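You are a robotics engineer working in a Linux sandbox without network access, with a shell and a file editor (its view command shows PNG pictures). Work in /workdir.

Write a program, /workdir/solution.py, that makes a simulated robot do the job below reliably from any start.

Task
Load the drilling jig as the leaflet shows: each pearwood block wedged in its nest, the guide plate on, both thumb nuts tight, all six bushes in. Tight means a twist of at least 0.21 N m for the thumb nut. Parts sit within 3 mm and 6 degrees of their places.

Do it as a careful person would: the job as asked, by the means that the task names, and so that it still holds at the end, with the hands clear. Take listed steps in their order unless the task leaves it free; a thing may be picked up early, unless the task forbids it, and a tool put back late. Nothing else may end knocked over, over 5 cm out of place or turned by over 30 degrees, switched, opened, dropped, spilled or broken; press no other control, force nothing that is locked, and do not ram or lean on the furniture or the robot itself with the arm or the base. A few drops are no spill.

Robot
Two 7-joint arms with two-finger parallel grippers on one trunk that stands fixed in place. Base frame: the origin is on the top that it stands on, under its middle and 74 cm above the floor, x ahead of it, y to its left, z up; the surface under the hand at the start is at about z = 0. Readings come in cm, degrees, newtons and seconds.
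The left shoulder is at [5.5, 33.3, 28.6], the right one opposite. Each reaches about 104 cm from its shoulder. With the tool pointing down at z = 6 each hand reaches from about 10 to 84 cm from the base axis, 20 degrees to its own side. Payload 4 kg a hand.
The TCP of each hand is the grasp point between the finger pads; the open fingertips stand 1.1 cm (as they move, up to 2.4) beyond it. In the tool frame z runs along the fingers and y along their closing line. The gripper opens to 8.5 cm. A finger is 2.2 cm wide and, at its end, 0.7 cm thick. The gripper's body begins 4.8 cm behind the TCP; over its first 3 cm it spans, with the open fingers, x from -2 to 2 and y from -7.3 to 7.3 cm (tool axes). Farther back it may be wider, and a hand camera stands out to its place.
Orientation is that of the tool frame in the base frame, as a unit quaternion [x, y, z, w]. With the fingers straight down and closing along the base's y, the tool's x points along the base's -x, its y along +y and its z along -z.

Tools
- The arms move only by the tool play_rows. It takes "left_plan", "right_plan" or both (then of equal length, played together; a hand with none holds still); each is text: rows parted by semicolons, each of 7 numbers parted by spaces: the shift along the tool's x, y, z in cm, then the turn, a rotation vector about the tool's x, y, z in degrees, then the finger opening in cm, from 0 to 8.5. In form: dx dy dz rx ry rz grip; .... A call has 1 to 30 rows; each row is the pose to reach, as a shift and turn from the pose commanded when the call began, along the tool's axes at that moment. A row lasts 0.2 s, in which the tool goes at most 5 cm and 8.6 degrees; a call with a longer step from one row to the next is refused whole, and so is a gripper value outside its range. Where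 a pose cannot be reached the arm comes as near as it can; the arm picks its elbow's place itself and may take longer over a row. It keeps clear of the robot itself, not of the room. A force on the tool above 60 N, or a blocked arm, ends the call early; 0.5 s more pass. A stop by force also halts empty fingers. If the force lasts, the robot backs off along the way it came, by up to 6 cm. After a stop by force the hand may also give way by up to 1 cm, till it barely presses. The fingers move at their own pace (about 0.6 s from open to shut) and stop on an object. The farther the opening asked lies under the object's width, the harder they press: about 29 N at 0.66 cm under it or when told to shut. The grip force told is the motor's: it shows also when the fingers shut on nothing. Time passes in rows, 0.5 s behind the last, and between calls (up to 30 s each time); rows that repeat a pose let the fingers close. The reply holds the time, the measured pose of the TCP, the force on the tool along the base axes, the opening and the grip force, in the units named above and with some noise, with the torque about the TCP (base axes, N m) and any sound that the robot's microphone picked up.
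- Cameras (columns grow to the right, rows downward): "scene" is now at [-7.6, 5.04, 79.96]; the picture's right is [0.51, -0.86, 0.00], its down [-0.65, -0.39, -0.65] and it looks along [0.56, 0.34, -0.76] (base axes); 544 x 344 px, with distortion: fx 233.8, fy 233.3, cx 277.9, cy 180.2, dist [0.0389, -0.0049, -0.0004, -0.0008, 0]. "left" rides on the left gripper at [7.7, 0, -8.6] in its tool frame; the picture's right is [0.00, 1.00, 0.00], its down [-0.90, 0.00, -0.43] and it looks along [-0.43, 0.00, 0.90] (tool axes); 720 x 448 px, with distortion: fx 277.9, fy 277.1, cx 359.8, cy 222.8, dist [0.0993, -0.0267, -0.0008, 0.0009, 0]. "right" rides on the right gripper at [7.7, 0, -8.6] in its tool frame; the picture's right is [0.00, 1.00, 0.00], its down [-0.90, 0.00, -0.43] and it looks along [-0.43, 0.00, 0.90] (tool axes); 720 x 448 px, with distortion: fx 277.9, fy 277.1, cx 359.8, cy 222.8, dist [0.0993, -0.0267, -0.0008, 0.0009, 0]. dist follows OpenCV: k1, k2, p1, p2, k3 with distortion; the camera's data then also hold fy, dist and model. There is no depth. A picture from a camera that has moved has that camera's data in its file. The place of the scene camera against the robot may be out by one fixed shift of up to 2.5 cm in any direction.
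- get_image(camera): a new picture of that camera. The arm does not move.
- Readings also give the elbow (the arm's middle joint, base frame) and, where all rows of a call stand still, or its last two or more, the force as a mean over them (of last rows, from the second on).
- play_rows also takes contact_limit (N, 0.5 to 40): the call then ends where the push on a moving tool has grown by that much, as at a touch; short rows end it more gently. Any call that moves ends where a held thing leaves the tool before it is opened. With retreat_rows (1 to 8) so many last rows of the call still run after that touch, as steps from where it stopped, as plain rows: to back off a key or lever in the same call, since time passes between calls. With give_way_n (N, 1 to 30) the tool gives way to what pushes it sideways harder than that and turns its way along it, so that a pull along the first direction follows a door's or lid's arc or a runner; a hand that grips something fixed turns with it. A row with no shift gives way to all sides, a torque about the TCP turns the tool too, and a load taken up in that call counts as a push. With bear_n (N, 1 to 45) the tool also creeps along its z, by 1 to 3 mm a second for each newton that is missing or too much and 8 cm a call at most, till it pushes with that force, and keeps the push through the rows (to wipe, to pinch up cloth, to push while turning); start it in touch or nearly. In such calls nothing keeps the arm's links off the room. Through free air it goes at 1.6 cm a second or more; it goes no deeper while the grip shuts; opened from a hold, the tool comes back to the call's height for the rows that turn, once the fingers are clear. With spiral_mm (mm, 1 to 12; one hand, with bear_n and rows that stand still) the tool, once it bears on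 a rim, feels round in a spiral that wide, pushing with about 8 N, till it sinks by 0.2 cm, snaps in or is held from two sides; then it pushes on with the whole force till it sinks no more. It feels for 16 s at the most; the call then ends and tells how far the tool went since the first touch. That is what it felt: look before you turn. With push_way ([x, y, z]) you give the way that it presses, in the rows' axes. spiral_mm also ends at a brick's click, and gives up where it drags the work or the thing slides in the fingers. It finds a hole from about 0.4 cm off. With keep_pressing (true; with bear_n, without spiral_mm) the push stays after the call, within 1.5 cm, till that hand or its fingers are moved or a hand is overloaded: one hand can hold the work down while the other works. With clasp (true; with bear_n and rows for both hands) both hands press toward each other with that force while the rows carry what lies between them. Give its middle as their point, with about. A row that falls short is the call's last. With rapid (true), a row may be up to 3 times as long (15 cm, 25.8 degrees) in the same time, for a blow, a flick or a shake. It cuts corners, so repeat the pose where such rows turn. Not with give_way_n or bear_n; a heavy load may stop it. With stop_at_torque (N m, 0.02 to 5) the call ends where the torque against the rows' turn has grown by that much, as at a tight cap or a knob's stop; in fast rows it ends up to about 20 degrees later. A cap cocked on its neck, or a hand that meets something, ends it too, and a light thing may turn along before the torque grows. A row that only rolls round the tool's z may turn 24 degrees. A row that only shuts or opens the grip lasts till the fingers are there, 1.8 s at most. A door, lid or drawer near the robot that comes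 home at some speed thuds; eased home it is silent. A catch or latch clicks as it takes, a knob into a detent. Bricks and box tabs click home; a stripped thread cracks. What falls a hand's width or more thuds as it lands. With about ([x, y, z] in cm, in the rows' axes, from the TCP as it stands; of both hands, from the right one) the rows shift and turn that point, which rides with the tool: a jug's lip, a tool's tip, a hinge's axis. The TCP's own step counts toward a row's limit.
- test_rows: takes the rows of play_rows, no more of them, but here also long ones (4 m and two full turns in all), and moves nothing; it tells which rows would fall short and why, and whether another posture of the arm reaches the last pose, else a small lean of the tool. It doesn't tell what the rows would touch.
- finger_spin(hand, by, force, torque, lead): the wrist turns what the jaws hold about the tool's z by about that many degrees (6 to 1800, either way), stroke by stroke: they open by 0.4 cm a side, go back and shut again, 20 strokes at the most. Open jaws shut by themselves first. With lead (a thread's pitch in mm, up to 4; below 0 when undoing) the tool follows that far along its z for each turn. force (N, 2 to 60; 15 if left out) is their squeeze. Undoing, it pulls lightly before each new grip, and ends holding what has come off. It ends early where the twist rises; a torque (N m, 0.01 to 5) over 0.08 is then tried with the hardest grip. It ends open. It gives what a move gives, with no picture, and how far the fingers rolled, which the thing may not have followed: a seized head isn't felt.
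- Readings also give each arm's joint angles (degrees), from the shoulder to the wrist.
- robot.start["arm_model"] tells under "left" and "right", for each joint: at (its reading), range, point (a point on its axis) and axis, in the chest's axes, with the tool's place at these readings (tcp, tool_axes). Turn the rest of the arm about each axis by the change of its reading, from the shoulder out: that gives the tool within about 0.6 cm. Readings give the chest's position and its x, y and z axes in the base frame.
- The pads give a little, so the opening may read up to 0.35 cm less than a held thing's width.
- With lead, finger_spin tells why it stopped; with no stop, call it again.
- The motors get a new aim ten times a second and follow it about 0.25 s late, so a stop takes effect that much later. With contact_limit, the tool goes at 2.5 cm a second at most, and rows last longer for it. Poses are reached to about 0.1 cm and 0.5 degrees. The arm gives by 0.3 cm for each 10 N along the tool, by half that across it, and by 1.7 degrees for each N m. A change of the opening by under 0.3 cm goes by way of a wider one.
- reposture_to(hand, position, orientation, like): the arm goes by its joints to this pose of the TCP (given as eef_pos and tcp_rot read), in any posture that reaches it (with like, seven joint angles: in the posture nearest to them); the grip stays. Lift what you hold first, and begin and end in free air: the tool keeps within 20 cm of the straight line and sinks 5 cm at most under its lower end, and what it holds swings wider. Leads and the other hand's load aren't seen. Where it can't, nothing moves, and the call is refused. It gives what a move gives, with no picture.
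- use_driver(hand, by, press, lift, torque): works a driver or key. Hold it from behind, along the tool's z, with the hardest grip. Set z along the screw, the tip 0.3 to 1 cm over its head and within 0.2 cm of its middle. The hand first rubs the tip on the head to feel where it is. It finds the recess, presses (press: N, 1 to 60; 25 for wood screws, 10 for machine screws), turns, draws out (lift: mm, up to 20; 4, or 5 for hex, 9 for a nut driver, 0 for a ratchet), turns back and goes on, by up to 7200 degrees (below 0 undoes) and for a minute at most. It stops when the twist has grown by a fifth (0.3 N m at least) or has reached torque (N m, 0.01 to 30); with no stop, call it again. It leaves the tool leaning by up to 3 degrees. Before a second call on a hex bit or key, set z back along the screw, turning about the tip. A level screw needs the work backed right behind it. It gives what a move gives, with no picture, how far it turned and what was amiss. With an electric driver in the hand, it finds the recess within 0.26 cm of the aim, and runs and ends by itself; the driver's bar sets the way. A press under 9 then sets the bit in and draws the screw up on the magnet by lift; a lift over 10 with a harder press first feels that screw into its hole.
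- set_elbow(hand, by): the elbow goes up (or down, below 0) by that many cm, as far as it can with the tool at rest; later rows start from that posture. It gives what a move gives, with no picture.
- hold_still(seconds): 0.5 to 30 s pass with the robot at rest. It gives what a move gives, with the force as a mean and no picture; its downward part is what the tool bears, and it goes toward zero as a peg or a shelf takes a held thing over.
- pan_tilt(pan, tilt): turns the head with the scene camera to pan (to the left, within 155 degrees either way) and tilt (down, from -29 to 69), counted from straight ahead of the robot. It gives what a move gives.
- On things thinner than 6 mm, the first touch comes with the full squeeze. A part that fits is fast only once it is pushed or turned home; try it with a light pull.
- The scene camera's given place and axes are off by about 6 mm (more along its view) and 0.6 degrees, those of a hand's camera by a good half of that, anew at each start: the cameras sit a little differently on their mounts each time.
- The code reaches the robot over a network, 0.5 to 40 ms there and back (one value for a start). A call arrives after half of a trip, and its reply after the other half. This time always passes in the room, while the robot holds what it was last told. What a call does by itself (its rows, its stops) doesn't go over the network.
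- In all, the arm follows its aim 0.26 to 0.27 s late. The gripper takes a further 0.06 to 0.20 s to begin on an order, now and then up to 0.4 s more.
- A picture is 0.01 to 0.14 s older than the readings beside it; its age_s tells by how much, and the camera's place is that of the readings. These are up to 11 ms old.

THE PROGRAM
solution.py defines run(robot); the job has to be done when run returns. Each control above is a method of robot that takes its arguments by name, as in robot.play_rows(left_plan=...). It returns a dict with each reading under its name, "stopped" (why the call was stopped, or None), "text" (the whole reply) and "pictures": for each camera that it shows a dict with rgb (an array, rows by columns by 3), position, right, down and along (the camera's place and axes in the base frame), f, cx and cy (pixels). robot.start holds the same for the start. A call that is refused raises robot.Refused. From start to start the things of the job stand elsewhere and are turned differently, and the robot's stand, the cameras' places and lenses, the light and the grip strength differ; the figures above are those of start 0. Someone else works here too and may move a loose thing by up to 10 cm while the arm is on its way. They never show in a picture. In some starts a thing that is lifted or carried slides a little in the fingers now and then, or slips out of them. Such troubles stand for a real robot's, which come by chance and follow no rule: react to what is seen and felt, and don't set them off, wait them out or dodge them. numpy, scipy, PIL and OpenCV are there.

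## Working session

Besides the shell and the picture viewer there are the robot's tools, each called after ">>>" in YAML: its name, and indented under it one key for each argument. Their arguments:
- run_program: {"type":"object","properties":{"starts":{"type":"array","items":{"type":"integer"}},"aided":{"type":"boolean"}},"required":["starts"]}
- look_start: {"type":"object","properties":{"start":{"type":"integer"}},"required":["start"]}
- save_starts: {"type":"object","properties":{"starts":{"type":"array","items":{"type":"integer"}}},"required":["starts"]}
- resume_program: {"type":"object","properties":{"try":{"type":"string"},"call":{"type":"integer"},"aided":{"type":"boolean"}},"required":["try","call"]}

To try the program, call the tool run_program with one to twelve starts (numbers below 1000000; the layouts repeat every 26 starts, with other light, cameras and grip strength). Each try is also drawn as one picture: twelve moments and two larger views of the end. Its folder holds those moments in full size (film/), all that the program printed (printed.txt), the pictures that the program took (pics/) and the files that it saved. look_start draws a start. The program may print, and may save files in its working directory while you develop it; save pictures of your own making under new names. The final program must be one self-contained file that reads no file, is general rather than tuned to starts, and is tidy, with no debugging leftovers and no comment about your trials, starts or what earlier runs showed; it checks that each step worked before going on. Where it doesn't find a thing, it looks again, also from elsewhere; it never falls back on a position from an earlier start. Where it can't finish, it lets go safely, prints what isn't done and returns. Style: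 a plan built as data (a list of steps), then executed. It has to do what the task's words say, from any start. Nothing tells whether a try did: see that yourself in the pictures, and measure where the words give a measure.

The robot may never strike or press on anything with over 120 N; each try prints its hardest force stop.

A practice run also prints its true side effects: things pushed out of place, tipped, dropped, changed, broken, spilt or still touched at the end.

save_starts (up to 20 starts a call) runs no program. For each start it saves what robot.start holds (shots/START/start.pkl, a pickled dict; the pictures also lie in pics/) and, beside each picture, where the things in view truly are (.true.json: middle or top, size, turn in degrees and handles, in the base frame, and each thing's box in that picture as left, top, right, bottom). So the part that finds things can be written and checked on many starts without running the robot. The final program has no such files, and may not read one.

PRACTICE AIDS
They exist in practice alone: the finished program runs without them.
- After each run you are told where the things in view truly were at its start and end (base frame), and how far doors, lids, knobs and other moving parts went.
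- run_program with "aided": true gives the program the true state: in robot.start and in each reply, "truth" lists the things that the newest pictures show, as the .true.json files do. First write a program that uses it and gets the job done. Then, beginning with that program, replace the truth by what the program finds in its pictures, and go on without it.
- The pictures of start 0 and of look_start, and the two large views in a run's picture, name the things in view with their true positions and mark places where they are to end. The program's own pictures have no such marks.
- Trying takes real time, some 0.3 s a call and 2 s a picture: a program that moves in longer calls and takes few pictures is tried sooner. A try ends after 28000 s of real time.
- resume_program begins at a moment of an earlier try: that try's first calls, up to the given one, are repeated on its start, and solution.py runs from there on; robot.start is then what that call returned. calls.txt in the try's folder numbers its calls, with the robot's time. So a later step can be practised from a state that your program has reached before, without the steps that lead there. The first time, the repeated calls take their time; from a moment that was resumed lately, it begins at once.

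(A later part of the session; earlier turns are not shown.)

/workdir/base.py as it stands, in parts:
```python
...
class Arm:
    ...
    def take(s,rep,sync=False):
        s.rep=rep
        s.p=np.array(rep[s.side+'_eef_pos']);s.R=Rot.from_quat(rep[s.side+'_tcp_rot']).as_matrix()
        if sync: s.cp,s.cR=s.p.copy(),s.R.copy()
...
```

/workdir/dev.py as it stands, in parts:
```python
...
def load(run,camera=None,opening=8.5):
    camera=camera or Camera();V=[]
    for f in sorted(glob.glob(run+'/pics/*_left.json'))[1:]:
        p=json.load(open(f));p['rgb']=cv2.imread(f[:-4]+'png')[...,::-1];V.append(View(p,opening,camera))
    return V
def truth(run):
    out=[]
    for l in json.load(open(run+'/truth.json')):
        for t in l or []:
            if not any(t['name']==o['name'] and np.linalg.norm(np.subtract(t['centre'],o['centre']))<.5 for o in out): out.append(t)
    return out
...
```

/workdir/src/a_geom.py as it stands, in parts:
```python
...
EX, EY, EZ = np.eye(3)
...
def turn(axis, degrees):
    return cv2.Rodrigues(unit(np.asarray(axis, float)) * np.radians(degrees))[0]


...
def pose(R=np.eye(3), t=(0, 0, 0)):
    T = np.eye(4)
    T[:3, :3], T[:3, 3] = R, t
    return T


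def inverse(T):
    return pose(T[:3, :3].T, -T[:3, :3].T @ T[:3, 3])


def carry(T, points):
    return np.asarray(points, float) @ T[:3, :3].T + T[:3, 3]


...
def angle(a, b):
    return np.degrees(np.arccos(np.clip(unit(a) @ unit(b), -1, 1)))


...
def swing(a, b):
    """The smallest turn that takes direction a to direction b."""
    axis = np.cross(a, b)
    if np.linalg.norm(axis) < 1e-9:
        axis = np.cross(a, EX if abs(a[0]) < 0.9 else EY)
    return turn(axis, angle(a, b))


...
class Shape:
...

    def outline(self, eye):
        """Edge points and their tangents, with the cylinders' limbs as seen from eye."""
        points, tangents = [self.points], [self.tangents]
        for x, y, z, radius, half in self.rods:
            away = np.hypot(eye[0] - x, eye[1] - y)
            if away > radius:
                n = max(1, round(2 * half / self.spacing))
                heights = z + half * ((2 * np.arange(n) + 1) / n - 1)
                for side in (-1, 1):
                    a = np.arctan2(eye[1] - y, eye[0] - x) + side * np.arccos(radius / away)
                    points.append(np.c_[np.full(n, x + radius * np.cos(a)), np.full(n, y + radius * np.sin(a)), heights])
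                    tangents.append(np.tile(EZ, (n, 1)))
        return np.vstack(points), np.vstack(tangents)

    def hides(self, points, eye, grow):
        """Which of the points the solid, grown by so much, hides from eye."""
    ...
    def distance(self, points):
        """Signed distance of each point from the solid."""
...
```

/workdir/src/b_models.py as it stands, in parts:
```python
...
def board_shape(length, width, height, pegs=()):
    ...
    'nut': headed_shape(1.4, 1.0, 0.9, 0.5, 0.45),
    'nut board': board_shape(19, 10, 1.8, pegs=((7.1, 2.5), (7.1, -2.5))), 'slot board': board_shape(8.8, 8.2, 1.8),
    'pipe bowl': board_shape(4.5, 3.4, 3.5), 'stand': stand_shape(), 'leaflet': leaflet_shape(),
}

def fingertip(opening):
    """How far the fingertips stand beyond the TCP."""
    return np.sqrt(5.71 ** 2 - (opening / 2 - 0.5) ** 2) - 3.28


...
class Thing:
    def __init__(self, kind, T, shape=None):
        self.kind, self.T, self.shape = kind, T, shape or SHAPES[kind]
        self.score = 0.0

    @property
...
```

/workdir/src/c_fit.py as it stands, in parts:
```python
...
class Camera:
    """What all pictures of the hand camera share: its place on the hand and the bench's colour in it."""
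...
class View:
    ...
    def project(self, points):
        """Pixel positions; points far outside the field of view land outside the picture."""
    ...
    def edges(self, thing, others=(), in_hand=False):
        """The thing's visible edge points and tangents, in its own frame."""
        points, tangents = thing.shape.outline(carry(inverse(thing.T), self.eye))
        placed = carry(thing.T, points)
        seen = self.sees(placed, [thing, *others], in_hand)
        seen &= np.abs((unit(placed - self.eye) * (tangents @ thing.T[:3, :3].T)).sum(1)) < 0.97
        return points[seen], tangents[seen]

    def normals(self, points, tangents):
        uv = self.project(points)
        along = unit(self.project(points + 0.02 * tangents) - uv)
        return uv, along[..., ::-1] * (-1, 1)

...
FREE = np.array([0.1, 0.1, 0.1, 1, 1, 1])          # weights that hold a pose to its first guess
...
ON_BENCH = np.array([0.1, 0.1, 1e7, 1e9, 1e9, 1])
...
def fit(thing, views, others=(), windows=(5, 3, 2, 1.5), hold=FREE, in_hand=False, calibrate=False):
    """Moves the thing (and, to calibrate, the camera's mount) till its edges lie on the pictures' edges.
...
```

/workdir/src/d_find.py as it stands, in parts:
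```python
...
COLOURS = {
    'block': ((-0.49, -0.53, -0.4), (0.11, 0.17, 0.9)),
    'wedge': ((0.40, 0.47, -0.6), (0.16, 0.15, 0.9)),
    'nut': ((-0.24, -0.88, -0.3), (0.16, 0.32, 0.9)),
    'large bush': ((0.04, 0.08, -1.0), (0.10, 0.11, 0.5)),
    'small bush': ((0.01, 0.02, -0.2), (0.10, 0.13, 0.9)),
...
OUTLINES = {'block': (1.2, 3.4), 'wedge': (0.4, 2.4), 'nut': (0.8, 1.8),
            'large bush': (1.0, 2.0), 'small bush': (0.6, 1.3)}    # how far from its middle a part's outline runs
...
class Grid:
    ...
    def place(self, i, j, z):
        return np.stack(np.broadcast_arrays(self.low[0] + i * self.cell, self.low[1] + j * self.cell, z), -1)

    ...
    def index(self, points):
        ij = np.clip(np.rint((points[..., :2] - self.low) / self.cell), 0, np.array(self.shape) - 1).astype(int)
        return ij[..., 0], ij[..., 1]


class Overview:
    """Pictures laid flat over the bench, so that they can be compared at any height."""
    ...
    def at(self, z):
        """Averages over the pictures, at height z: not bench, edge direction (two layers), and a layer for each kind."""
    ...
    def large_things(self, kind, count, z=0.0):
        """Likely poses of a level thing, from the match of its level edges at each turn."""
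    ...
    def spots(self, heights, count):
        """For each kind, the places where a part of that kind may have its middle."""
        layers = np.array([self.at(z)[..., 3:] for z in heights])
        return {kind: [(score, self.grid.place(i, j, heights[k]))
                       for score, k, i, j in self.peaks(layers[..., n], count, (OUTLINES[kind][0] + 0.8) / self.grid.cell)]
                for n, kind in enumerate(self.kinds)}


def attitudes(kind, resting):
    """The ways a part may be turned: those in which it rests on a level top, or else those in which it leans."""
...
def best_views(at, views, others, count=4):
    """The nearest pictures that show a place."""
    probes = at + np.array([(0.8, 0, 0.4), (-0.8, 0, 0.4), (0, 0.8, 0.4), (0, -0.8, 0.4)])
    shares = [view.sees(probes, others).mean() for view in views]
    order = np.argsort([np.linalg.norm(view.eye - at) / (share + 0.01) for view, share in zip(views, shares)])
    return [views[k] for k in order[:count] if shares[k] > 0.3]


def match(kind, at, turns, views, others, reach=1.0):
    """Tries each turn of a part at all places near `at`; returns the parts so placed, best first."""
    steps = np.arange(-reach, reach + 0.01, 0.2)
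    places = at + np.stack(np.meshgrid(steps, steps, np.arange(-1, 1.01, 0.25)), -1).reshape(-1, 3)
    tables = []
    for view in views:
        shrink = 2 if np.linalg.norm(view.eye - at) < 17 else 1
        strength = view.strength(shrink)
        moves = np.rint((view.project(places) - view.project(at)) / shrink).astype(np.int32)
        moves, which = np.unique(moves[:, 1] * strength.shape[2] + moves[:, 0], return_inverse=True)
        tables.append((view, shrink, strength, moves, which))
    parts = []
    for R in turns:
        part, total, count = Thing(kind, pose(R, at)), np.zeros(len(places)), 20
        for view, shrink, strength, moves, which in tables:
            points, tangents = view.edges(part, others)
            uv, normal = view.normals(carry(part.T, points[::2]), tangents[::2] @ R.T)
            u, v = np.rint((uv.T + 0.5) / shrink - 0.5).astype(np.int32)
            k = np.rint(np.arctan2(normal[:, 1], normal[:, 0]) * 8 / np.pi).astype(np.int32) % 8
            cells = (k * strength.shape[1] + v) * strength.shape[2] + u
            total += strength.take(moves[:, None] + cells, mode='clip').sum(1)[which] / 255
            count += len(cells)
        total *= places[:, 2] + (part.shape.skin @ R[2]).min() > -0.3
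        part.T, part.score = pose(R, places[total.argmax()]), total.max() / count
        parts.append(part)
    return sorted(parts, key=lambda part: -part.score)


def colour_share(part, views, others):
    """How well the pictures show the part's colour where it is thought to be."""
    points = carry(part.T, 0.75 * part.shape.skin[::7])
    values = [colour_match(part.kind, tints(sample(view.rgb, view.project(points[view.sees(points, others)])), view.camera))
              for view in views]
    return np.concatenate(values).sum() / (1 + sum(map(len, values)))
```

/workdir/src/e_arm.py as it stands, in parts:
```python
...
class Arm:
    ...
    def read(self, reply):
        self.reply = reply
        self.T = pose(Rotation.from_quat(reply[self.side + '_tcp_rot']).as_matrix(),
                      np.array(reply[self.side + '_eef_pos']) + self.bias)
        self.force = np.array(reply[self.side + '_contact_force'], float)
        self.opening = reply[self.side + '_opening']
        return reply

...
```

View /workdir/v/a.png

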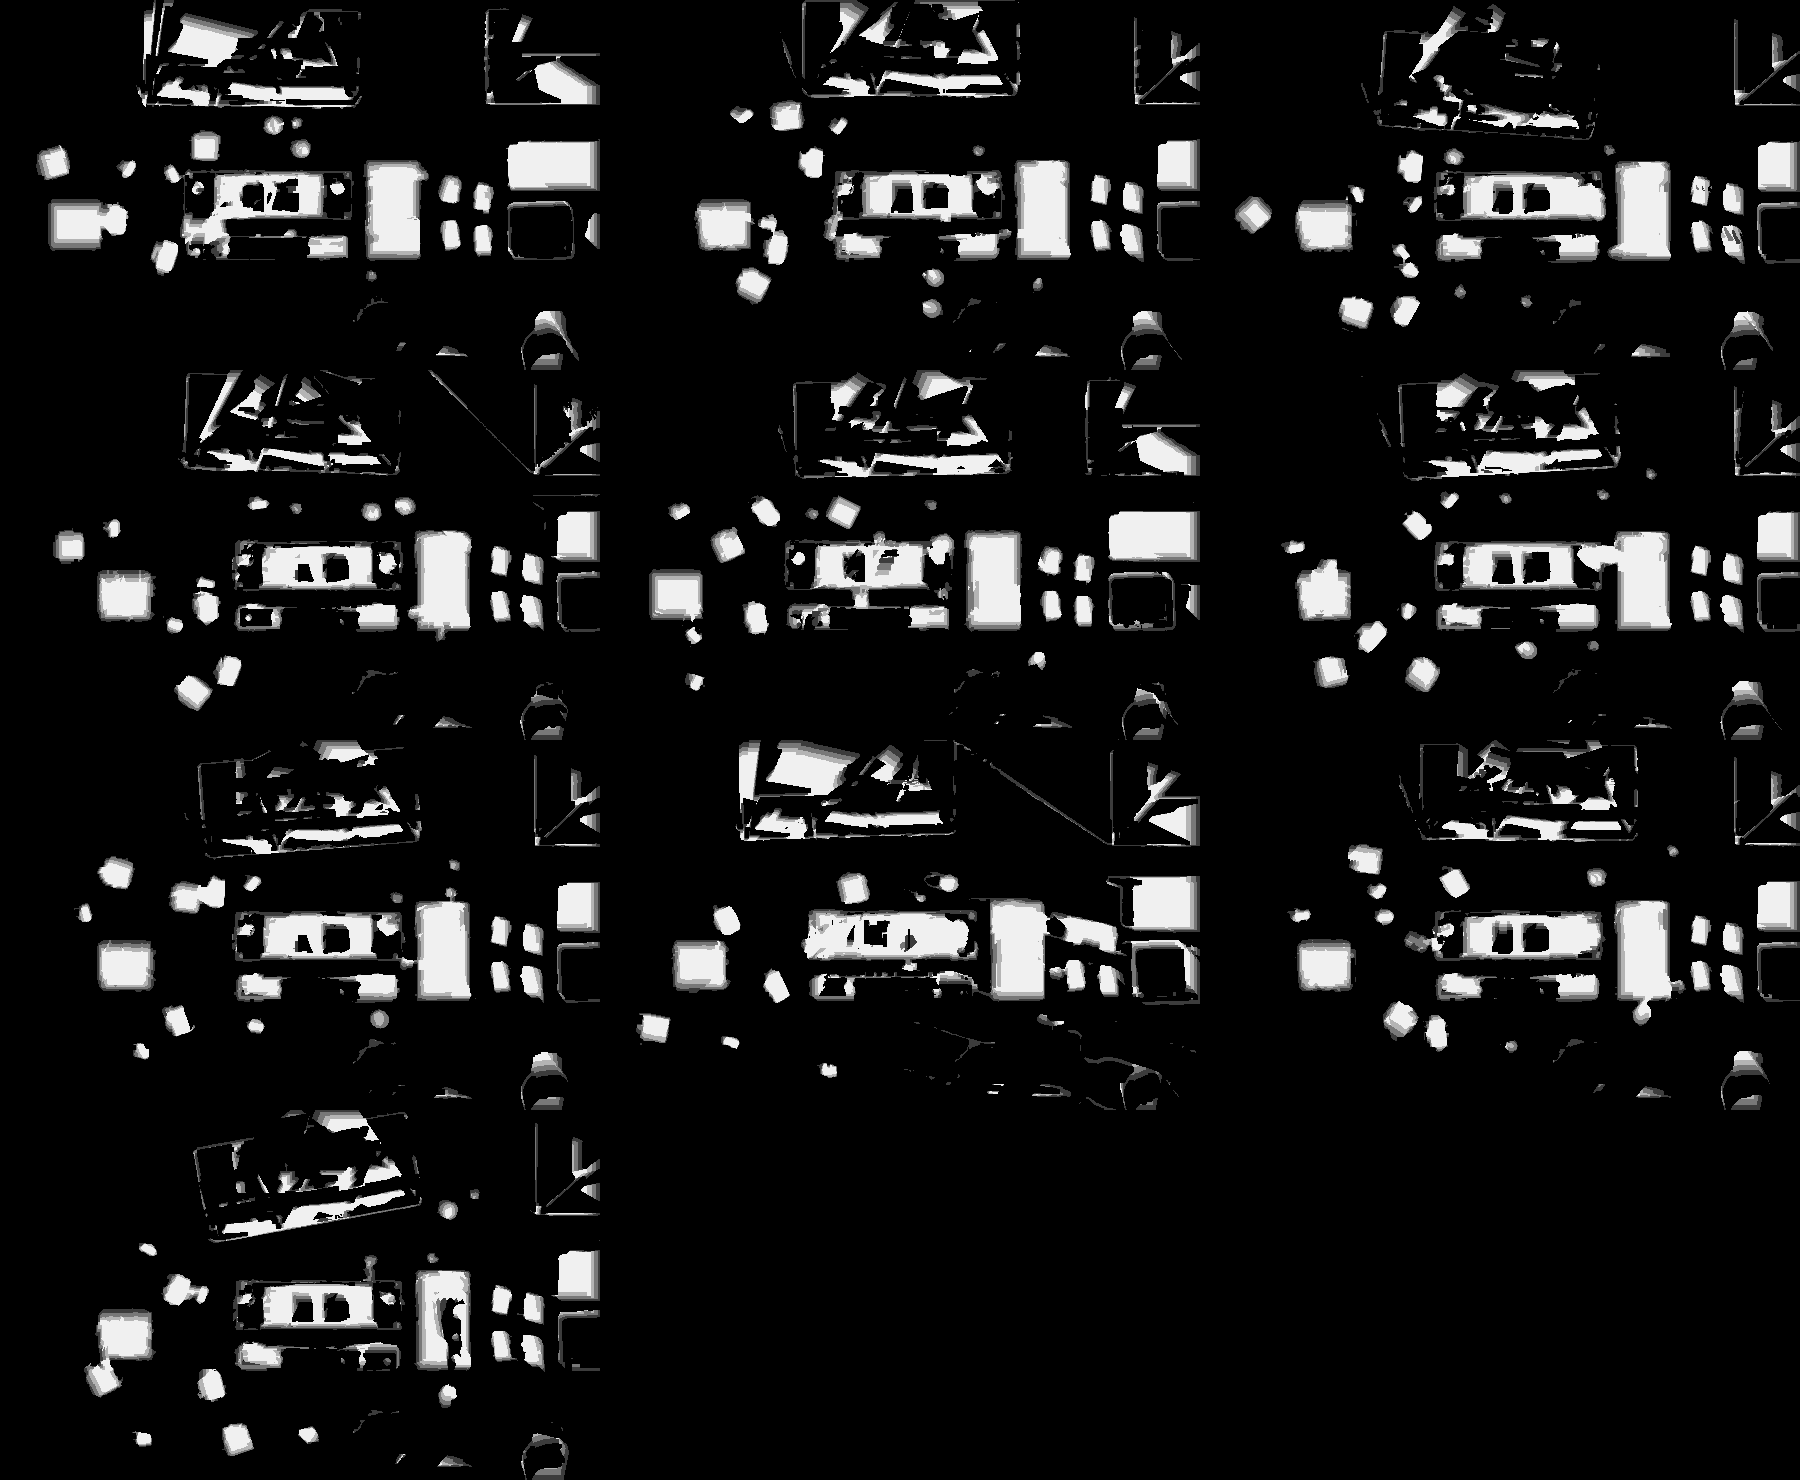

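```bash
cd /workdir; python3 - <<'E'
p='src/d_find.py';s=open(p).read()
s=s.replace("(OUTLINES[kind][0] + 0.8) / self.grid.cell","0.8 * OUTLINES[kind][1] / self.grid.cell + 2")
s+='''def in_the_way(at, views, things):
    """The things that may hide something near a place."""
    probes = at + np.array(list(itertools.product((-2, 0, 2), (-2, 0, 2), (-1, 1))), float)
    return [thing for thing in things if any(thing.hides(probes, view.eye, 0.8).any() for view in views)]


def rate(part, views, others, windows=(3, 2, 1.5), hold=FREE):
    """Fits the part and weighs the fit by its colour, its amount of evidence and by how deep it lies in other things."""
    fit(part, views, others, windows, hold)
    skin = part.skin()[::3]
    inside = (skin[:, 2] < -0.3) | np.any([thing.distance(skin) < -0.3 for thing in others], axis=0)
    part.score *= (colour_share(part, views, others) ** 0.4 * part.seen / (part.seen + 25)
                   * np.exp(-4 * inside.mean()))
    return part


def identify(kind, at, views, things, thorough=False):
    """The pose of a part near `at` that suits the pictures best, or None if they do not show the place."""
    views = best_views(at, views, things)
    if not views:
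        return None
    others = in_the_way(at, views, things)
    guesses = match(kind, at, attitudes(kind, True), views, others)[:3]
    if thorough:
        guesses += match(kind, at, attitudes(kind, False), views, others)[:4]
    return max((rate(part, views, others) for part in guesses), key=lambda part: part.score)


'''
open(p,'w').write(s)
E
cat > t6.py <<'E'
from dev import *
K={'pearwood block':'block','locking wedge':'wedge','small drill bush':'small bush','large drill bush':'large bush','thumb nut':'nut'}
N={'block':4,'wedge':4,'nut':2,'large bush':2,'small bush':4}
for s in sys.argv[1:]:
    r=f'runs/010_start{s}';cam=Camera();V=load(r,cam);T=truth(r);t0=time.time()
    cam.bench=np.median(np.vstack([v.rgb[20:240:8,20:700:8].reshape(-1,3) for v in V]),0)
    O=Overview(V,(-2,-10),(72,110),[]);J=O.large_things('jig',1)[0];fit(J,V,windows=(8,6,4,3,2,1.5,1.5),hold=ON_BENCH,calibrate=True)
    O=Overview(V,(-2,-10),(72,110),COLOURS);F=[J]
    for k,n,z in (('plate',2,1.7),('nut board',3,0),('leaflet',4,0)):
        L=O.large_things(k,n,z)
        for t in L: fit(t,V,F,windows=(5,3,2),hold=ON_BENCH)
        F.append(max(L,key=lambda t:t.score))
    sp=O.spots([1.2,2.0,2.8],60);print('==',s,'%.0f'%(time.time()-t0))
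    for k,l in sp.items():
        t0=time.time();found=[];tried=0
        for a,p in l:
            q=carry(inverse(F[3].T),p)
            if q[0]>0 and abs(q[1])<21 or tried>=2*N[k]+4: continue
            if any(t.distance(p[None])[0]<(.3 if t.kind in N or t.kind=='plate' else -.4) for t in F+found): continue
            tried+=1;t=identify(k,p,V,F)
            if t: found.append(t)
        found.sort(key=lambda t:-t.score);keep=[]
        for t in found:
            if all(o.distance(t.skin()).min()>-.3 for o in keep): keep.append(t)
        tt=[t for t in T if K.get(t['name'])==k];out=[]
        for t in keep[:N[k]+2]:
            c=min(tt,key=lambda c:np.linalg.norm(t.at-c['centre']));d=np.linalg.norm(t.at-c['centre'])
            out.append('%.2f'%t.score+(' d%.1f t%.0f/%d'%(d,angle(t.T[:3,2],EZ),c['tilt']) if d<1.5 else ' X(%.0f,%.0f,%.1f)'%tuple(t.at)))
        print(' ',k[:5],'%.0fs'%(time.time()-t0),' | '.join(out));F+=keep[:N[k]]
E
(python3 t6.py 0 1 2 8 11 > /tmp/a.txt & python3 t6.py 12 13 15 19 24 > /tmp/b.txt; wait); cat /tmp/a.txt /tmp/b.txt
```

```text
== 0 6
  block 1s 0.67 d0.2 t0/0 | 0.67 d0.1 t0/0 | 0.64 d0.1 t89/90 | 0.62 d0.2 t90/90 | 0.15 X(40,96,3.8) | 0.10 X(24,88,2.3)
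  wedge 4s 0.55 d0.2 t1/0 | 0.54 d0.1 t0/0 | 0.36 d0.2 t74/60 | 0.35 d0.2 t84/61 | 0.17 X(28,71,3.1) | 0.13 X(29,65,2.2)
  nut 1s 0.61 d0.2 t0/0 | 0.55 d0.2 t1/0 | 0.26 X(34,13,1.8) | 0.20 X(58,-1,0.8)
  large 1s 0.48 d0.1 t2/0 | 0.47 d0.1 t1/0 | 0.38 X(35,72,3.0) | 0.20 X(27,69,1.2)
  small 1s 0.58 d0.2 t1/0 | 0.58 d0.1 t1/0 | 0.49 d0.1 t3/0 | 0.47 d0.1 t175/180 | 0.32 X(35,5,2.0) | 0.28 X(35,-9,1.8)
== 1 5
  block 1s 0.67 d0.2 t1/0 | 0.61 d0.1 t1/0 | 0.57 d0.2 t92/90 | 0.54 d0.2 t90/90
  wedge 3s 0.57 d0.2 t1/0 | 0.55 d0.1 t1/0 | 0.55 d0.1 t2/0 | 0.51 d0.2 t3/0 | 0.50 d0.2 t91/90 | 0.11 X(46,63,1.9)
  nut 1s 0.52 d0.2 t1/0 | 0.50 d0.2 t2/0 | 0.24 X(34,3,1.5) | 0.16 X(31,4,2.8)
  large 1s 0.52 d0.2 t0/0 | 0.43 d0.2 t2/0 | 0.15 X(49,82,1.0) | 0.12 X(23,38,1.5)
  small 1s 0.49 d0.2 t2/0 | 0.40 d0.1 t2/0 | 0.34 X(25,27,2.7) | 0.33 d1.1 t179/0 | 0.31 d0.3 t87/90 | 0.25 X(35,-4,2.7)
== 2 5
  block 1s 0.65 d0.1 t1/0 | 0.64 d0.2 t0/0 | 0.52 d0.1 t91/90 | 0.52 d0.1 t88/90 | 0.12 X(8,66,2.3)
  wedge 4s 0.49 d0.1 t1/0 | 0.48 d0.1 t0/0 | 0.48 d0.1 t1/0 | 0.46 d0.1 t1/0 | 0.22 d1.0 t1/0 | 0.18 d1.4 t4/0
  nut 1s 0.52 d0.1 t2/0 | 0.51 d0.1 t2/0 | 0.22 X(33,3,1.6) | 0.18 X(32,4,1.9)
  large 2s 0.40 d0.2 t1/0 | 0.33 d0.2 t1/0 | 0.16 X(22,27,2.0) | 0.13 X(36,31,1.9)
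  small 2s 0.46 d0.1 t3/0 | 0.45 d0.2 t6/0 | 0.41 d0.2 t2/0 | 0.34 d0.2 t5/0 | 0.26 X(34,-5,1.8) | 0.25 X(22,27,2.7)
== 8 6
  block 2s 0.66 d0.1 t0/0 | 0.61 d0.1 t90/90 | 0.57 d0.2 t2/0 | 0.55 d0.1 t90/90 | 0.15 X(38,-8,2.6)
  wedge 3s 0.57 d0.1 t1/0 | 0.56 d0.2 t1/0 | 0.55 d0.0 t3/0 | 0.49 d0.2 t1/0 | 0.20 X(22,74,3.4) | 0.11 X(40,88,0.5)
  nut 1s 0.60 X(37,17,2.9) | 0.39 d0.5 t178/0 | 0.23 X(33,3,1.0) | 0.19 X(42,-3,2.9)
  large 1s 0.51 d0.2 t2/0 | 0.50 d0.2 t2/0 | 0.22 X(24,27,2.0) | 0.15 X(36,61,1.1)
  small 1s 0.55 d0.2 t1/0 | 0.50 d0.2 t3/0 | 0.37 d0.2 t3/0 | 0.37 d1.1 t177/0 | 0.26 X(24,27,2.6) | 0.23 X(32,34,2.1)
== 11 5
  block 1s 0.69 d0.2 t0/0 | 0.66 d0.3 t0/0 | 0.58 d0.2 t91/90 | 0.56 d0.1 t90/90 | 0.14 X(38,-3,3.4) | 0.08 X(41,64,3.9)
  wedge 3s 0.57 d0.2 t1/0 | 0.57 d0.2 t1/0 | 0.53 d0.2 t1/0 | 0.41 d0.4 t3/0 | 0.40 d0.2 t78/60 | 0.14 X(28,55,3.2)
  nut 1s 0.62 d0.2 t1/0 | 0.56 d0.1 t1/0 | 0.32 X(58,-1,1.3) | 0.30 X(56,3,3.6)
  large 1s 0.44 d0.2 t1/0 | 0.39 d0.1 t3/0 | 0.24 X(35,72,1.7) | 0.17 X(25,13,1.2)
  small 1s 0.55 d0.2 t1/0 | 0.55 d0.1 t2/0 | 0.51 d0.2 t2/0 | 0.50 d0.2 t1/0 | 0.44 d0.2 t0/0 | 0.32 X(35,5,1.7)
== 12 6
  block 2s 0.62 d0.0 t0/0 | 0.61 d0.1 t1/0 | 0.60 d0.1 t91/90 | 0.48 d0.1 t90/90 | 0.11 X(39,68,2.4)
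  wedge 3s 0.54 d0.0 t1/0 | 0.51 d0.1 t1/0 | 0.51 d0.1 t1/0 | 0.46 d0.1 t1/0 | 0.13 X(45,61,2.0) | 0.12 d1.4 t91/0
  nut 1s 0.59 d0.2 t2/0 | 0.53 d0.1 t1/0 | 0.23 X(33,3,1.1) | 0.18 X(31,3,1.9)
  large 1s 0.54 d0.1 t2/0 | 0.27 d0.3 t83/69 | 0.13 X(46,61,1.1) | 0.11 X(23,68,1.0)
  small 1s 0.51 d0.1 t2/0 | 0.49 d0.1 t1/0 | 0.48 d0.1 t2/0 | 0.47 d0.1 t1/0 | 0.47 d0.1 t2/0 | 0.46 d0.1 t1/0
== 13 6
  block 1s 0.67 d0.2 t1/0 | 0.57 d0.1 t91/90 | 0.56 d0.1 t0/0 | 0.55 d0.1 t91/90 | 0.09 X(12,73,2.3)
  wedge 2s 0.51 d0.1 t2/0 | 0.49 d0.1 t1/0 | 0.48 d0.1 t1/0 | 0.47 d0.1 t0/0 | 0.17 X(8,82,1.8) | 0.10 X(13,56,1.9)
  nut 1s 0.56 d0.1 t2/0 | 0.31 d0.5 t172/24 | 0.21 X(33,4,1.5) | 0.16 X(30,3,2.4)
  large 1s 0.45 d0.2 t1/0 | 0.42 X(7,18,3.0) | 0.17 X(36,61,1.3) | 0.15 X(43,60,1.5)
  small 1s 0.45 d0.2 t4/0 | 0.41 d0.2 t1/0 | 0.41 d0.2 t1/0 | 0.32 d0.2 t87/90 | 0.31 X(27,27,2.5) | 0.22 X(34,-5,2.0)
== 15 5
  block 1s 0.63 d0.2 t2/0 | 0.54 d0.4 t1/0 | 0.54 d0.3 t90/90 | 0.46 d0.6 t91/90 | 0.16 X(39,-8,3.8)
  wedge 3s 0.61 d0.1 t1/0 | 0.51 d0.1 t0/0 | 0.41 d0.2 t1/0 | 0.41 d0.6 t1/0 | 0.40 d0.6 t1/0 | 0.18 X(4,64,0.6)
  nut 1s 0.45 d0.3 t3/0 | 0.43 d0.3 t2/0 | 0.29 X(34,8,1.5) | 0.28 X(58,-9,0.9)
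  large 1s 0.44 d0.4 t2/0 | 0.31 d0.4 t1/0 | 0.17 X(29,64,2.2) | 0.13 X(25,18,1.1)
  small 1s 0.45 d0.4 t3/0 | 0.36 d0.5 t87/90 | 0.35 d0.7 t4/0 | 0.35 d1.2 t179/0 | 0.20 X(28,61,0.6) | 0.16 X(23,50,3.7)
== 19 6
  block 2s 0.71 d0.1 t1/0 | 0.66 d0.0 t90/90 | 0.62 d0.0 t1/0 | 0.57 d0.1 t90/90 | 0.10 X(44,77,2.2)
  wedge 3s 0.60 d0.0 t1/0 | 0.56 d0.1 t2/0 | 0.55 d0.0 t90/90 | 0.53 d0.0 t1/0 | 0.16 X(30,67,1.8) | 0.13 X(41,76,2.0)
  nut 1s 0.51 d0.1 t2/0 | 0.23 X(34,3,1.6) | 0.23 d0.4 t176/42 | 0.19 X(31,3,2.2)
  large 1s 0.46 d0.1 t3/0 | 0.28 d1.2 t6/0 | 0.17 X(11,47,1.1) | 0.17 X(36,62,1.6)
  small 1s 0.55 d0.1 t2/0 | 0.55 d0.1 t2/0 | 0.54 d0.1 t0/0 | 0.53 d0.1 t1/0 | 0.36 d0.4 t95/90 | 0.31 X(32,10,2.1)
== 24 5
  block 1s 0.68 d0.2 t0/0 | 0.66 d0.1 t1/0 | 0.60 d0.2 t90/90 | 0.55 d0.1 t90/90
  wedge 2s 0.58 d0.1 t1/0 | 0.56 d0.1 t1/0 | 0.56 d0.1 t1/0 | 0.55 d0.1 t1/0 | 0.30 X(7,81,3.1) | 0.20 d1.1 t178/0
  nut 1s 0.61 d0.1 t2/0 | 0.55 d0.1 t1/0 | 0.24 X(31,4,1.4) | 0.23 X(34,3,1.6)
  large 1s 0.58 d0.1 t2/0 | 0.54 d0.1 t2/0 | 0.41 X(16,19,3.7) | 0.19 X(25,3,1.1)
  small 1s 0.51 d0.1 t3/0 | 0.51 d0.2 t2/0 | 0.51 d0.2 t1/0 | 0.46 d0.2 t87/90 | 0.30 X(33,10,2.1) | 0.29 X(35,-5,1.8)
```

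```bash
cd /workdir; python3 - <<'E'
p='src/d_find.py';s=open(p).read()
a=s.index('def match(');b=s.index('def colour_share')
s=s[:a]+'''def match(kind, at, turns, views, others, levels):
    """Tries each turn of a part at all places near `at`; returns the parts so placed, best first."""
    steps = np.arange(-1, 1.01, 0.2)
    places = at + np.stack(np.meshgrid(steps, steps, np.arange(-1.2, 1.21, 0.2)), -1).reshape(-1, 3)
    tables = []
    for view in views:
        shrink = 2 if np.linalg.norm(view.eye - at) < 19 else 1
        strength = view.strength(shrink)
        moves = np.rint((view.project(places) - view.project(at)) / shrink).astype(np.int32)
        moves, which = np.unique(moves[:, 1] * strength.shape[2] + moves[:, 0], return_inverse=True)
        tables.append((view, shrink, strength, moves, which))
    parts = []
    for R in turns:
        part, total, count = Thing(kind, pose(R, at)), np.zeros(len(places)), 20
        for view, shrink, strength, moves, which in tables:
            points, tangents = view.edges(part, others)
            uv, normal = view.normals(carry(part.T, points[::2]), tangents[::2] @ R.T)
            u, v = np.rint((uv.T + 0.5) / shrink - 0.5).astype(np.int32)
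            k = np.rint(np.arctan2(normal[:, 1], normal[:, 0]) * 8 / np.pi).astype(np.int32) % 8
            cells = (k * strength.shape[1] + v) * strength.shape[2] + u
            total += strength.take(moves[:, None] + cells, mode='clip').sum(1)[which] / 255
            count += len(cells)
        bottom = places[:, 2] - part.shape.depth(R)
        total *= (bottom > -0.3) * np.where(np.abs(bottom[:, None] - levels).min(1) < 0.21, 1, 0.8)
        part.T, part.score = pose(R, places[total.argmax()]), total.max() / count
        parts.append(part)
    return sorted(parts, key=lambda part: -part.score)


'''+s[b:]
a=s.index('def rate(')
s=s[:a]+'''def rate(part, views, others, windows=(3, 2, 1.5), hold=FREE):
    """Fits the part, and weighs the fit by its colour, by the amount of evidence and by whether it could lie so."""
    fit(part, views, others, windows, hold)
    skin = part.skin()[::2]
    gaps = np.min([skin[:, 2]] + [thing.distance(skin) for thing in others], axis=0)
    sunk = np.mean(gaps < (-0.6 if part.kind == 'nut' else -0.25))
    afloat = np.clip(gaps[skin[:, 2] < skin[:, 2].min() + 0.4].min() - 0.2, 0, 0.6)
    part.score *= colour_share(part, views, others) ** 0.4 * part.seen / (part.seen + 25) * np.exp(-4 * sunk - 0.7 * afloat)
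    return part


def levels_near(kind, at, things):
    """The heights on which a part near `at` may rest; a nut's boss may sit in a hole."""
    levels = [0.0]
    for thing in things:
        skin = thing.skin()
        heights, counts = np.unique(skin[np.linalg.norm((skin - at)[:, :2], axis=1) < 1.3, 2].round(2), return_counts=True)
        levels += list(heights[counts > 14])
    return np.array(levels + [level - 0.5 for level in levels[1:] if kind == 'nut'])


def identify(kind, at, views, things, thorough=False):
    """The pose of a part near `at` that suits the pictures best, or None if they do not show the place."""
    views = best_views(at, views, things)
    if not views:
        return None
    others = in_the_way(at, views, things)
    levels = levels_near(kind, at, others)
    guesses = match(kind, at, attitudes(kind, True), views, others, levels)[:3]
    if thorough:
        guesses += match(kind, at, attitudes(kind, False), views, others, levels)[:4]
    best = max((rate(part, views, others) for part in guesses), key=lambda part: part.score)
    if thorough and kind != 'block':
        reverse = rate(Thing(kind, best.T @ pose(turn(EY, 180))), views, others)
        best = max(best, reverse, key=lambda part: part.score)
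    return levelled(best, views, others, levels)


def levelled(part, views, others, levels):
    """The part put flat on what it stands on, if it is nearly so and the pictures agree."""
    R = part.T[:3, :3]
    up = min(RESTS[part.kind], key=lambda up: angle(R @ up, EZ))
    if angle(R @ up, EZ) > 12:
        return part
    R = swing(R @ up, EZ) @ R
    heights = np.r_[levels + part.shape.depth(R), part.at[2]]
    z = heights[(np.abs(heights - part.at[2]) + np.r_[0 * levels, 0.25]).argmin()]
    flat = rate(Thing(part.kind, pose(R, (*part.at[:2], z))), views, others, hold=ON_BENCH)
    return flat if flat.score > 0.88 * part.score else part


'''
open(p,'w').write(s)

p='src/a_geom.py';s=open(p).read()
s=s.replace('''    def outline(self, eye):''','''    def depth(self, R):
        """How far the solid reaches below its origin when it is turned by R."""
        return -(self.skin @ R[2]).min()

    def outline(self, eye):''')
open(p,'w').write(s)

p='src/b_models.py';s=open(p).read()
s=s.replace(''' 'slot board': board_shape(8.8, 8.2, 1.8),
    'pipe bowl': board_shape(4.5, 3.4, 3.5), 'stand\'''','''
    'stand\'''')
s=s.replace('''def fingertip(''','''AXES = [sign * axis for axis in (EZ, EX, EY) for sign in (1, -1)]
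ROUND_RESTS = [EZ, -EZ] + [turn(EZ, yaw)[:, 0] for yaw in range(0, 360, 5)]
RESTS = {'block': AXES, 'wedge': AXES, 'plate': AXES[:2],    # which of a part's directions may point up at rest
         'nut': ROUND_RESTS, 'small bush': ROUND_RESTS, 'large bush': ROUND_RESTS}


def fingertip(''')
s=s.replace('''        self.score = 0.0
''','''        self.score, self.seen, self.tries = 0.0, 0, 0
''')
open(p,'w').write(s)
E
sed -i 's/if all(o.distance(t.skin()).min()>-.3 for o in keep)/if all(o.distance(carry(t.T,.6*t.shape.skin)).min()>0 for o in keep)/' t6.py
(python3 t6.py 0 1 2 8 11 > /tmp/a.txt & python3 t6.py 12 13 15 19 24 > /tmp/b.txt; wait); cat /tmp/a.txt /tmp/b.txt | grep -v block
```

```text
== 0 6
  wedge 4s 0.54 d0.2 t0/0 | 0.52 d0.1 t0/0 | 0.35 d0.3 t81/60 | 0.31 d0.8 t90/61 | 0.21 d1.1 t95/61 | 0.17 X(28,71,3.1)
  nut 1s 0.57 d0.1 t0/0 | 0.52 d0.2 t0/0 | 0.25 X(34,13,1.4) | 0.21 X(58,-1,0.5)
  large 1s 0.46 d0.1 t0/0 | 0.46 d0.1 t0/0 | 0.32 X(35,72,3.2) | 0.21 X(26,69,1.4)
  small 1s 0.52 d0.1 t0/0 | 0.51 d0.1 t0/0 | 0.47 d0.1 t0/0 | 0.46 d0.1 t180/180 | 0.29 X(34,-9,0.8) | 0.24 X(34,5,1.1)
== 1 5
  wedge 4s 0.56 d0.2 t0/0 | 0.55 d0.1 t0/0 | 0.50 d0.1 t0/0 | 0.47 d0.2 t90/90 | 0.09 X(27,61,2.2) | 0.02 X(25,60,3.4)
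  nut 1s 0.52 d0.2 t0/0 | 0.48 d0.2 t0/0 | 0.24 X(34,3,1.4) | 0.16 X(31,4,1.4)
  large 1s 0.50 d0.2 t0/0 | 0.42 d0.2 t0/0 | 0.17 X(49,82,1.5) | 0.15 X(47,62,1.2)
  small 1s 0.43 d0.1 t0/0 | 0.43 d0.2 t0/0 | 0.40 d0.1 t0/0 | 0.36 d0.2 t90/90 | 0.30 X(25,27,2.7) | 0.19 X(37,30,1.1)
== 2 6
  wedge 3s 0.48 d0.1 t0/0 | 0.47 d0.1 t0/0 | 0.47 d0.1 t0/0 | 0.44 d0.1 t0/0 | 0.22 d1.0 t0/0 | 0.12 X(22,67,2.0)
  nut 1s 0.48 d0.1 t0/0 | 0.48 d0.1 t0/0 | 0.23 X(33,3,1.4) | 0.15 X(31,4,1.4)
  large 1s 0.37 d0.1 t0/0 | 0.31 d0.2 t0/0 | 0.13 X(32,67,1.5) | 0.13 X(36,60,1.5)
  small 1s 0.46 d0.1 t3/0 | 0.41 d0.1 t0/0 | 0.38 d0.2 t0/0 | 0.30 d0.1 t0/0 | 0.23 X(22,27,2.7) | 0.20 X(34,-5,1.1)
== 8 6
  wedge 3s 0.57 d0.1 t0/0 | 0.56 d0.2 t0/0 | 0.55 d0.1 t0/0 | 0.49 d0.1 t0/0 | 0.24 d1.1 t0/0 | 0.20 d0.8 t0/0
  nut 1s 0.55 d0.1 t0/0 | 0.36 X(37,17,2.6) | 0.22 X(34,3,1.0) | 0.18 X(32,4,0.9)
  large 1s 0.49 d0.1 t0/0 | 0.49 d0.1 t0/0 | 0.19 X(24,27,2.0) | 0.15 X(36,61,1.5)
  small 1s 0.56 d0.2 t1/0 | 0.49 d0.1 t0/0 | 0.45 d0.1 t0/0 | 0.35 d0.2 t0/0 | 0.13 X(32,31,1.9) | 0.12 X(33,34,1.3)
== 11 6
  wedge 3s 0.56 d0.2 t0/0 | 0.55 d0.2 t0/0 | 0.51 d0.2 t0/0 | 0.37 d0.5 t84/60 | 0.10 X(28,56,2.2)
  nut 1s 0.61 d0.2 t0/0 | 0.55 d0.1 t0/0 | 0.27 X(34,13,0.9) | 0.24 X(58,-1,0.7)
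  large 1s 0.40 d0.2 t0/0 | 0.36 d0.1 t0/0 | 0.23 X(35,72,1.7) | 0.18 X(24,13,1.5)
  small 2s 0.51 d0.2 t0/0 | 0.48 d0.2 t0/0 | 0.47 d0.1 t0/0 | 0.39 d0.2 t0/0 | 0.27 X(34,5,0.8) | 0.20 X(33,72,1.7)
== 12 5
  wedge 3s 0.53 d0.0 t0/0 | 0.51 d0.1 t0/0 | 0.49 d0.1 t0/0 | 0.43 d0.0 t0/0 | 0.10 d1.4 t90/0 | 0.01 X(31,86,1.4)
  nut 1s 0.53 d0.1 t0/0 | 0.53 d0.1 t0/0 | 0.22 X(33,3,1.4) | 0.19 X(30,3,1.3)
  large 1s 0.50 d0.1 t0/0 | 0.29 d0.3 t83/69 | 0.13 X(32,85,1.8) | 0.11 X(46,61,1.0)
  small 1s 0.47 d0.1 t0/0 | 0.47 d0.1 t0/0 | 0.45 d0.1 t0/0 | 0.43 d0.1 t0/0 | 0.17 X(29,30,0.9) | 0.10 X(17,30,2.3)
== 13 5
  wedge 3s 0.50 d0.1 t0/0 | 0.48 d0.1 t0/0 | 0.46 d0.1 t0/0 | 0.43 d0.1 t0/0 | 0.16 X(8,82,2.0) | 0.10 X(13,56,1.8)
  nut 1s 0.55 d0.1 t0/0 | 0.37 d0.3 t0/24 | 0.22 X(33,4,1.5) | 0.17 X(30,3,1.6)
  large 1s 0.42 d0.2 t0/0 | 0.27 X(7,18,2.9) | 0.17 X(36,60,1.6) | 0.13 X(22,38,1.9)
  small 2s 0.42 d0.2 t0/0 | 0.41 d0.2 t0/0 | 0.40 d0.1 t0/0 | 0.30 d0.2 t90/90 | 0.28 X(27,27,2.7) | 0.19 X(32,10,2.1)
== 15 6
  wedge 5s 0.58 d0.1 t0/0 | 0.50 d0.1 t0/0 | 0.37 d0.1 t0/0 | 0.32 d0.4 t0/0 | 0.18 X(4,65,0.5) | 0.08 X(32,66,0.5)
  nut 1s 0.44 d0.2 t2/0 | 0.40 d0.2 t2/0 | 0.29 X(33,8,1.4) | 0.19 X(31,9,1.5)
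  large 2s 0.42 d0.3 t0/0 | 0.28 d0.4 t0/0 | 0.17 X(29,64,2.3) | 0.12 X(25,18,1.6)
  small 2s 0.46 d0.4 t0/0 | 0.41 d0.3 t0/0 | 0.31 d0.3 t0/0 | 0.30 d0.3 t90/90 | 0.17 X(22,43,2.7) | 0.15 X(23,49,3.0)
== 19 6
  wedge 4s 0.59 d0.0 t0/0 | 0.55 d0.1 t0/0 | 0.53 d0.0 t0/0 | 0.52 d0.0 t90/90 | 0.10 X(38,89,1.2) | 0.09 X(33,66,1.8)
  nut 1s 0.48 d0.1 t0/0 | 0.24 X(34,3,1.4) | 0.24 d0.3 t180/42 | 0.20 X(31,4,1.9)
  large 1s 0.46 d0.1 t0/0 | 0.35 d0.4 t0/0 | 0.15 X(36,62,1.2) | 0.15 X(25,4,1.5)
  small 2s 0.51 d0.1 t0/0 | 0.51 d0.1 t0/0 | 0.49 d0.0 t0/0 | 0.34 d0.3 t91/90 | 0.23 X(20,-4,1.0) | 0.22 X(34,-5,1.3)
== 24 6
  wedge 2s 0.58 d0.1 t0/0 | 0.55 d0.1 t0/0 | 0.55 d0.1 t0/0 | 0.54 d0.1 t0/0 | 0.16 X(7,81,3.4) | 0.13 X(8,48,2.3)
  nut 1s 0.59 d0.1 t0/0 | 0.54 d0.1 t0/0 | 0.23 X(34,3,1.4) | 0.23 X(31,4,1.4)
  large 1s 0.55 d0.1 t0/0 | 0.52 d0.1 t0/0 | 0.27 X(16,19,3.6) | 0.20 X(25,3,1.5)
  small 2s 0.49 d0.1 t0/0 | 0.48 d0.1 t0/0 | 0.47 d0.2 t0/0 | 0.44 d0.1 t90/90 | 0.26 X(34,-5,0.8) | 0.23 X(15,19,3.0)
```

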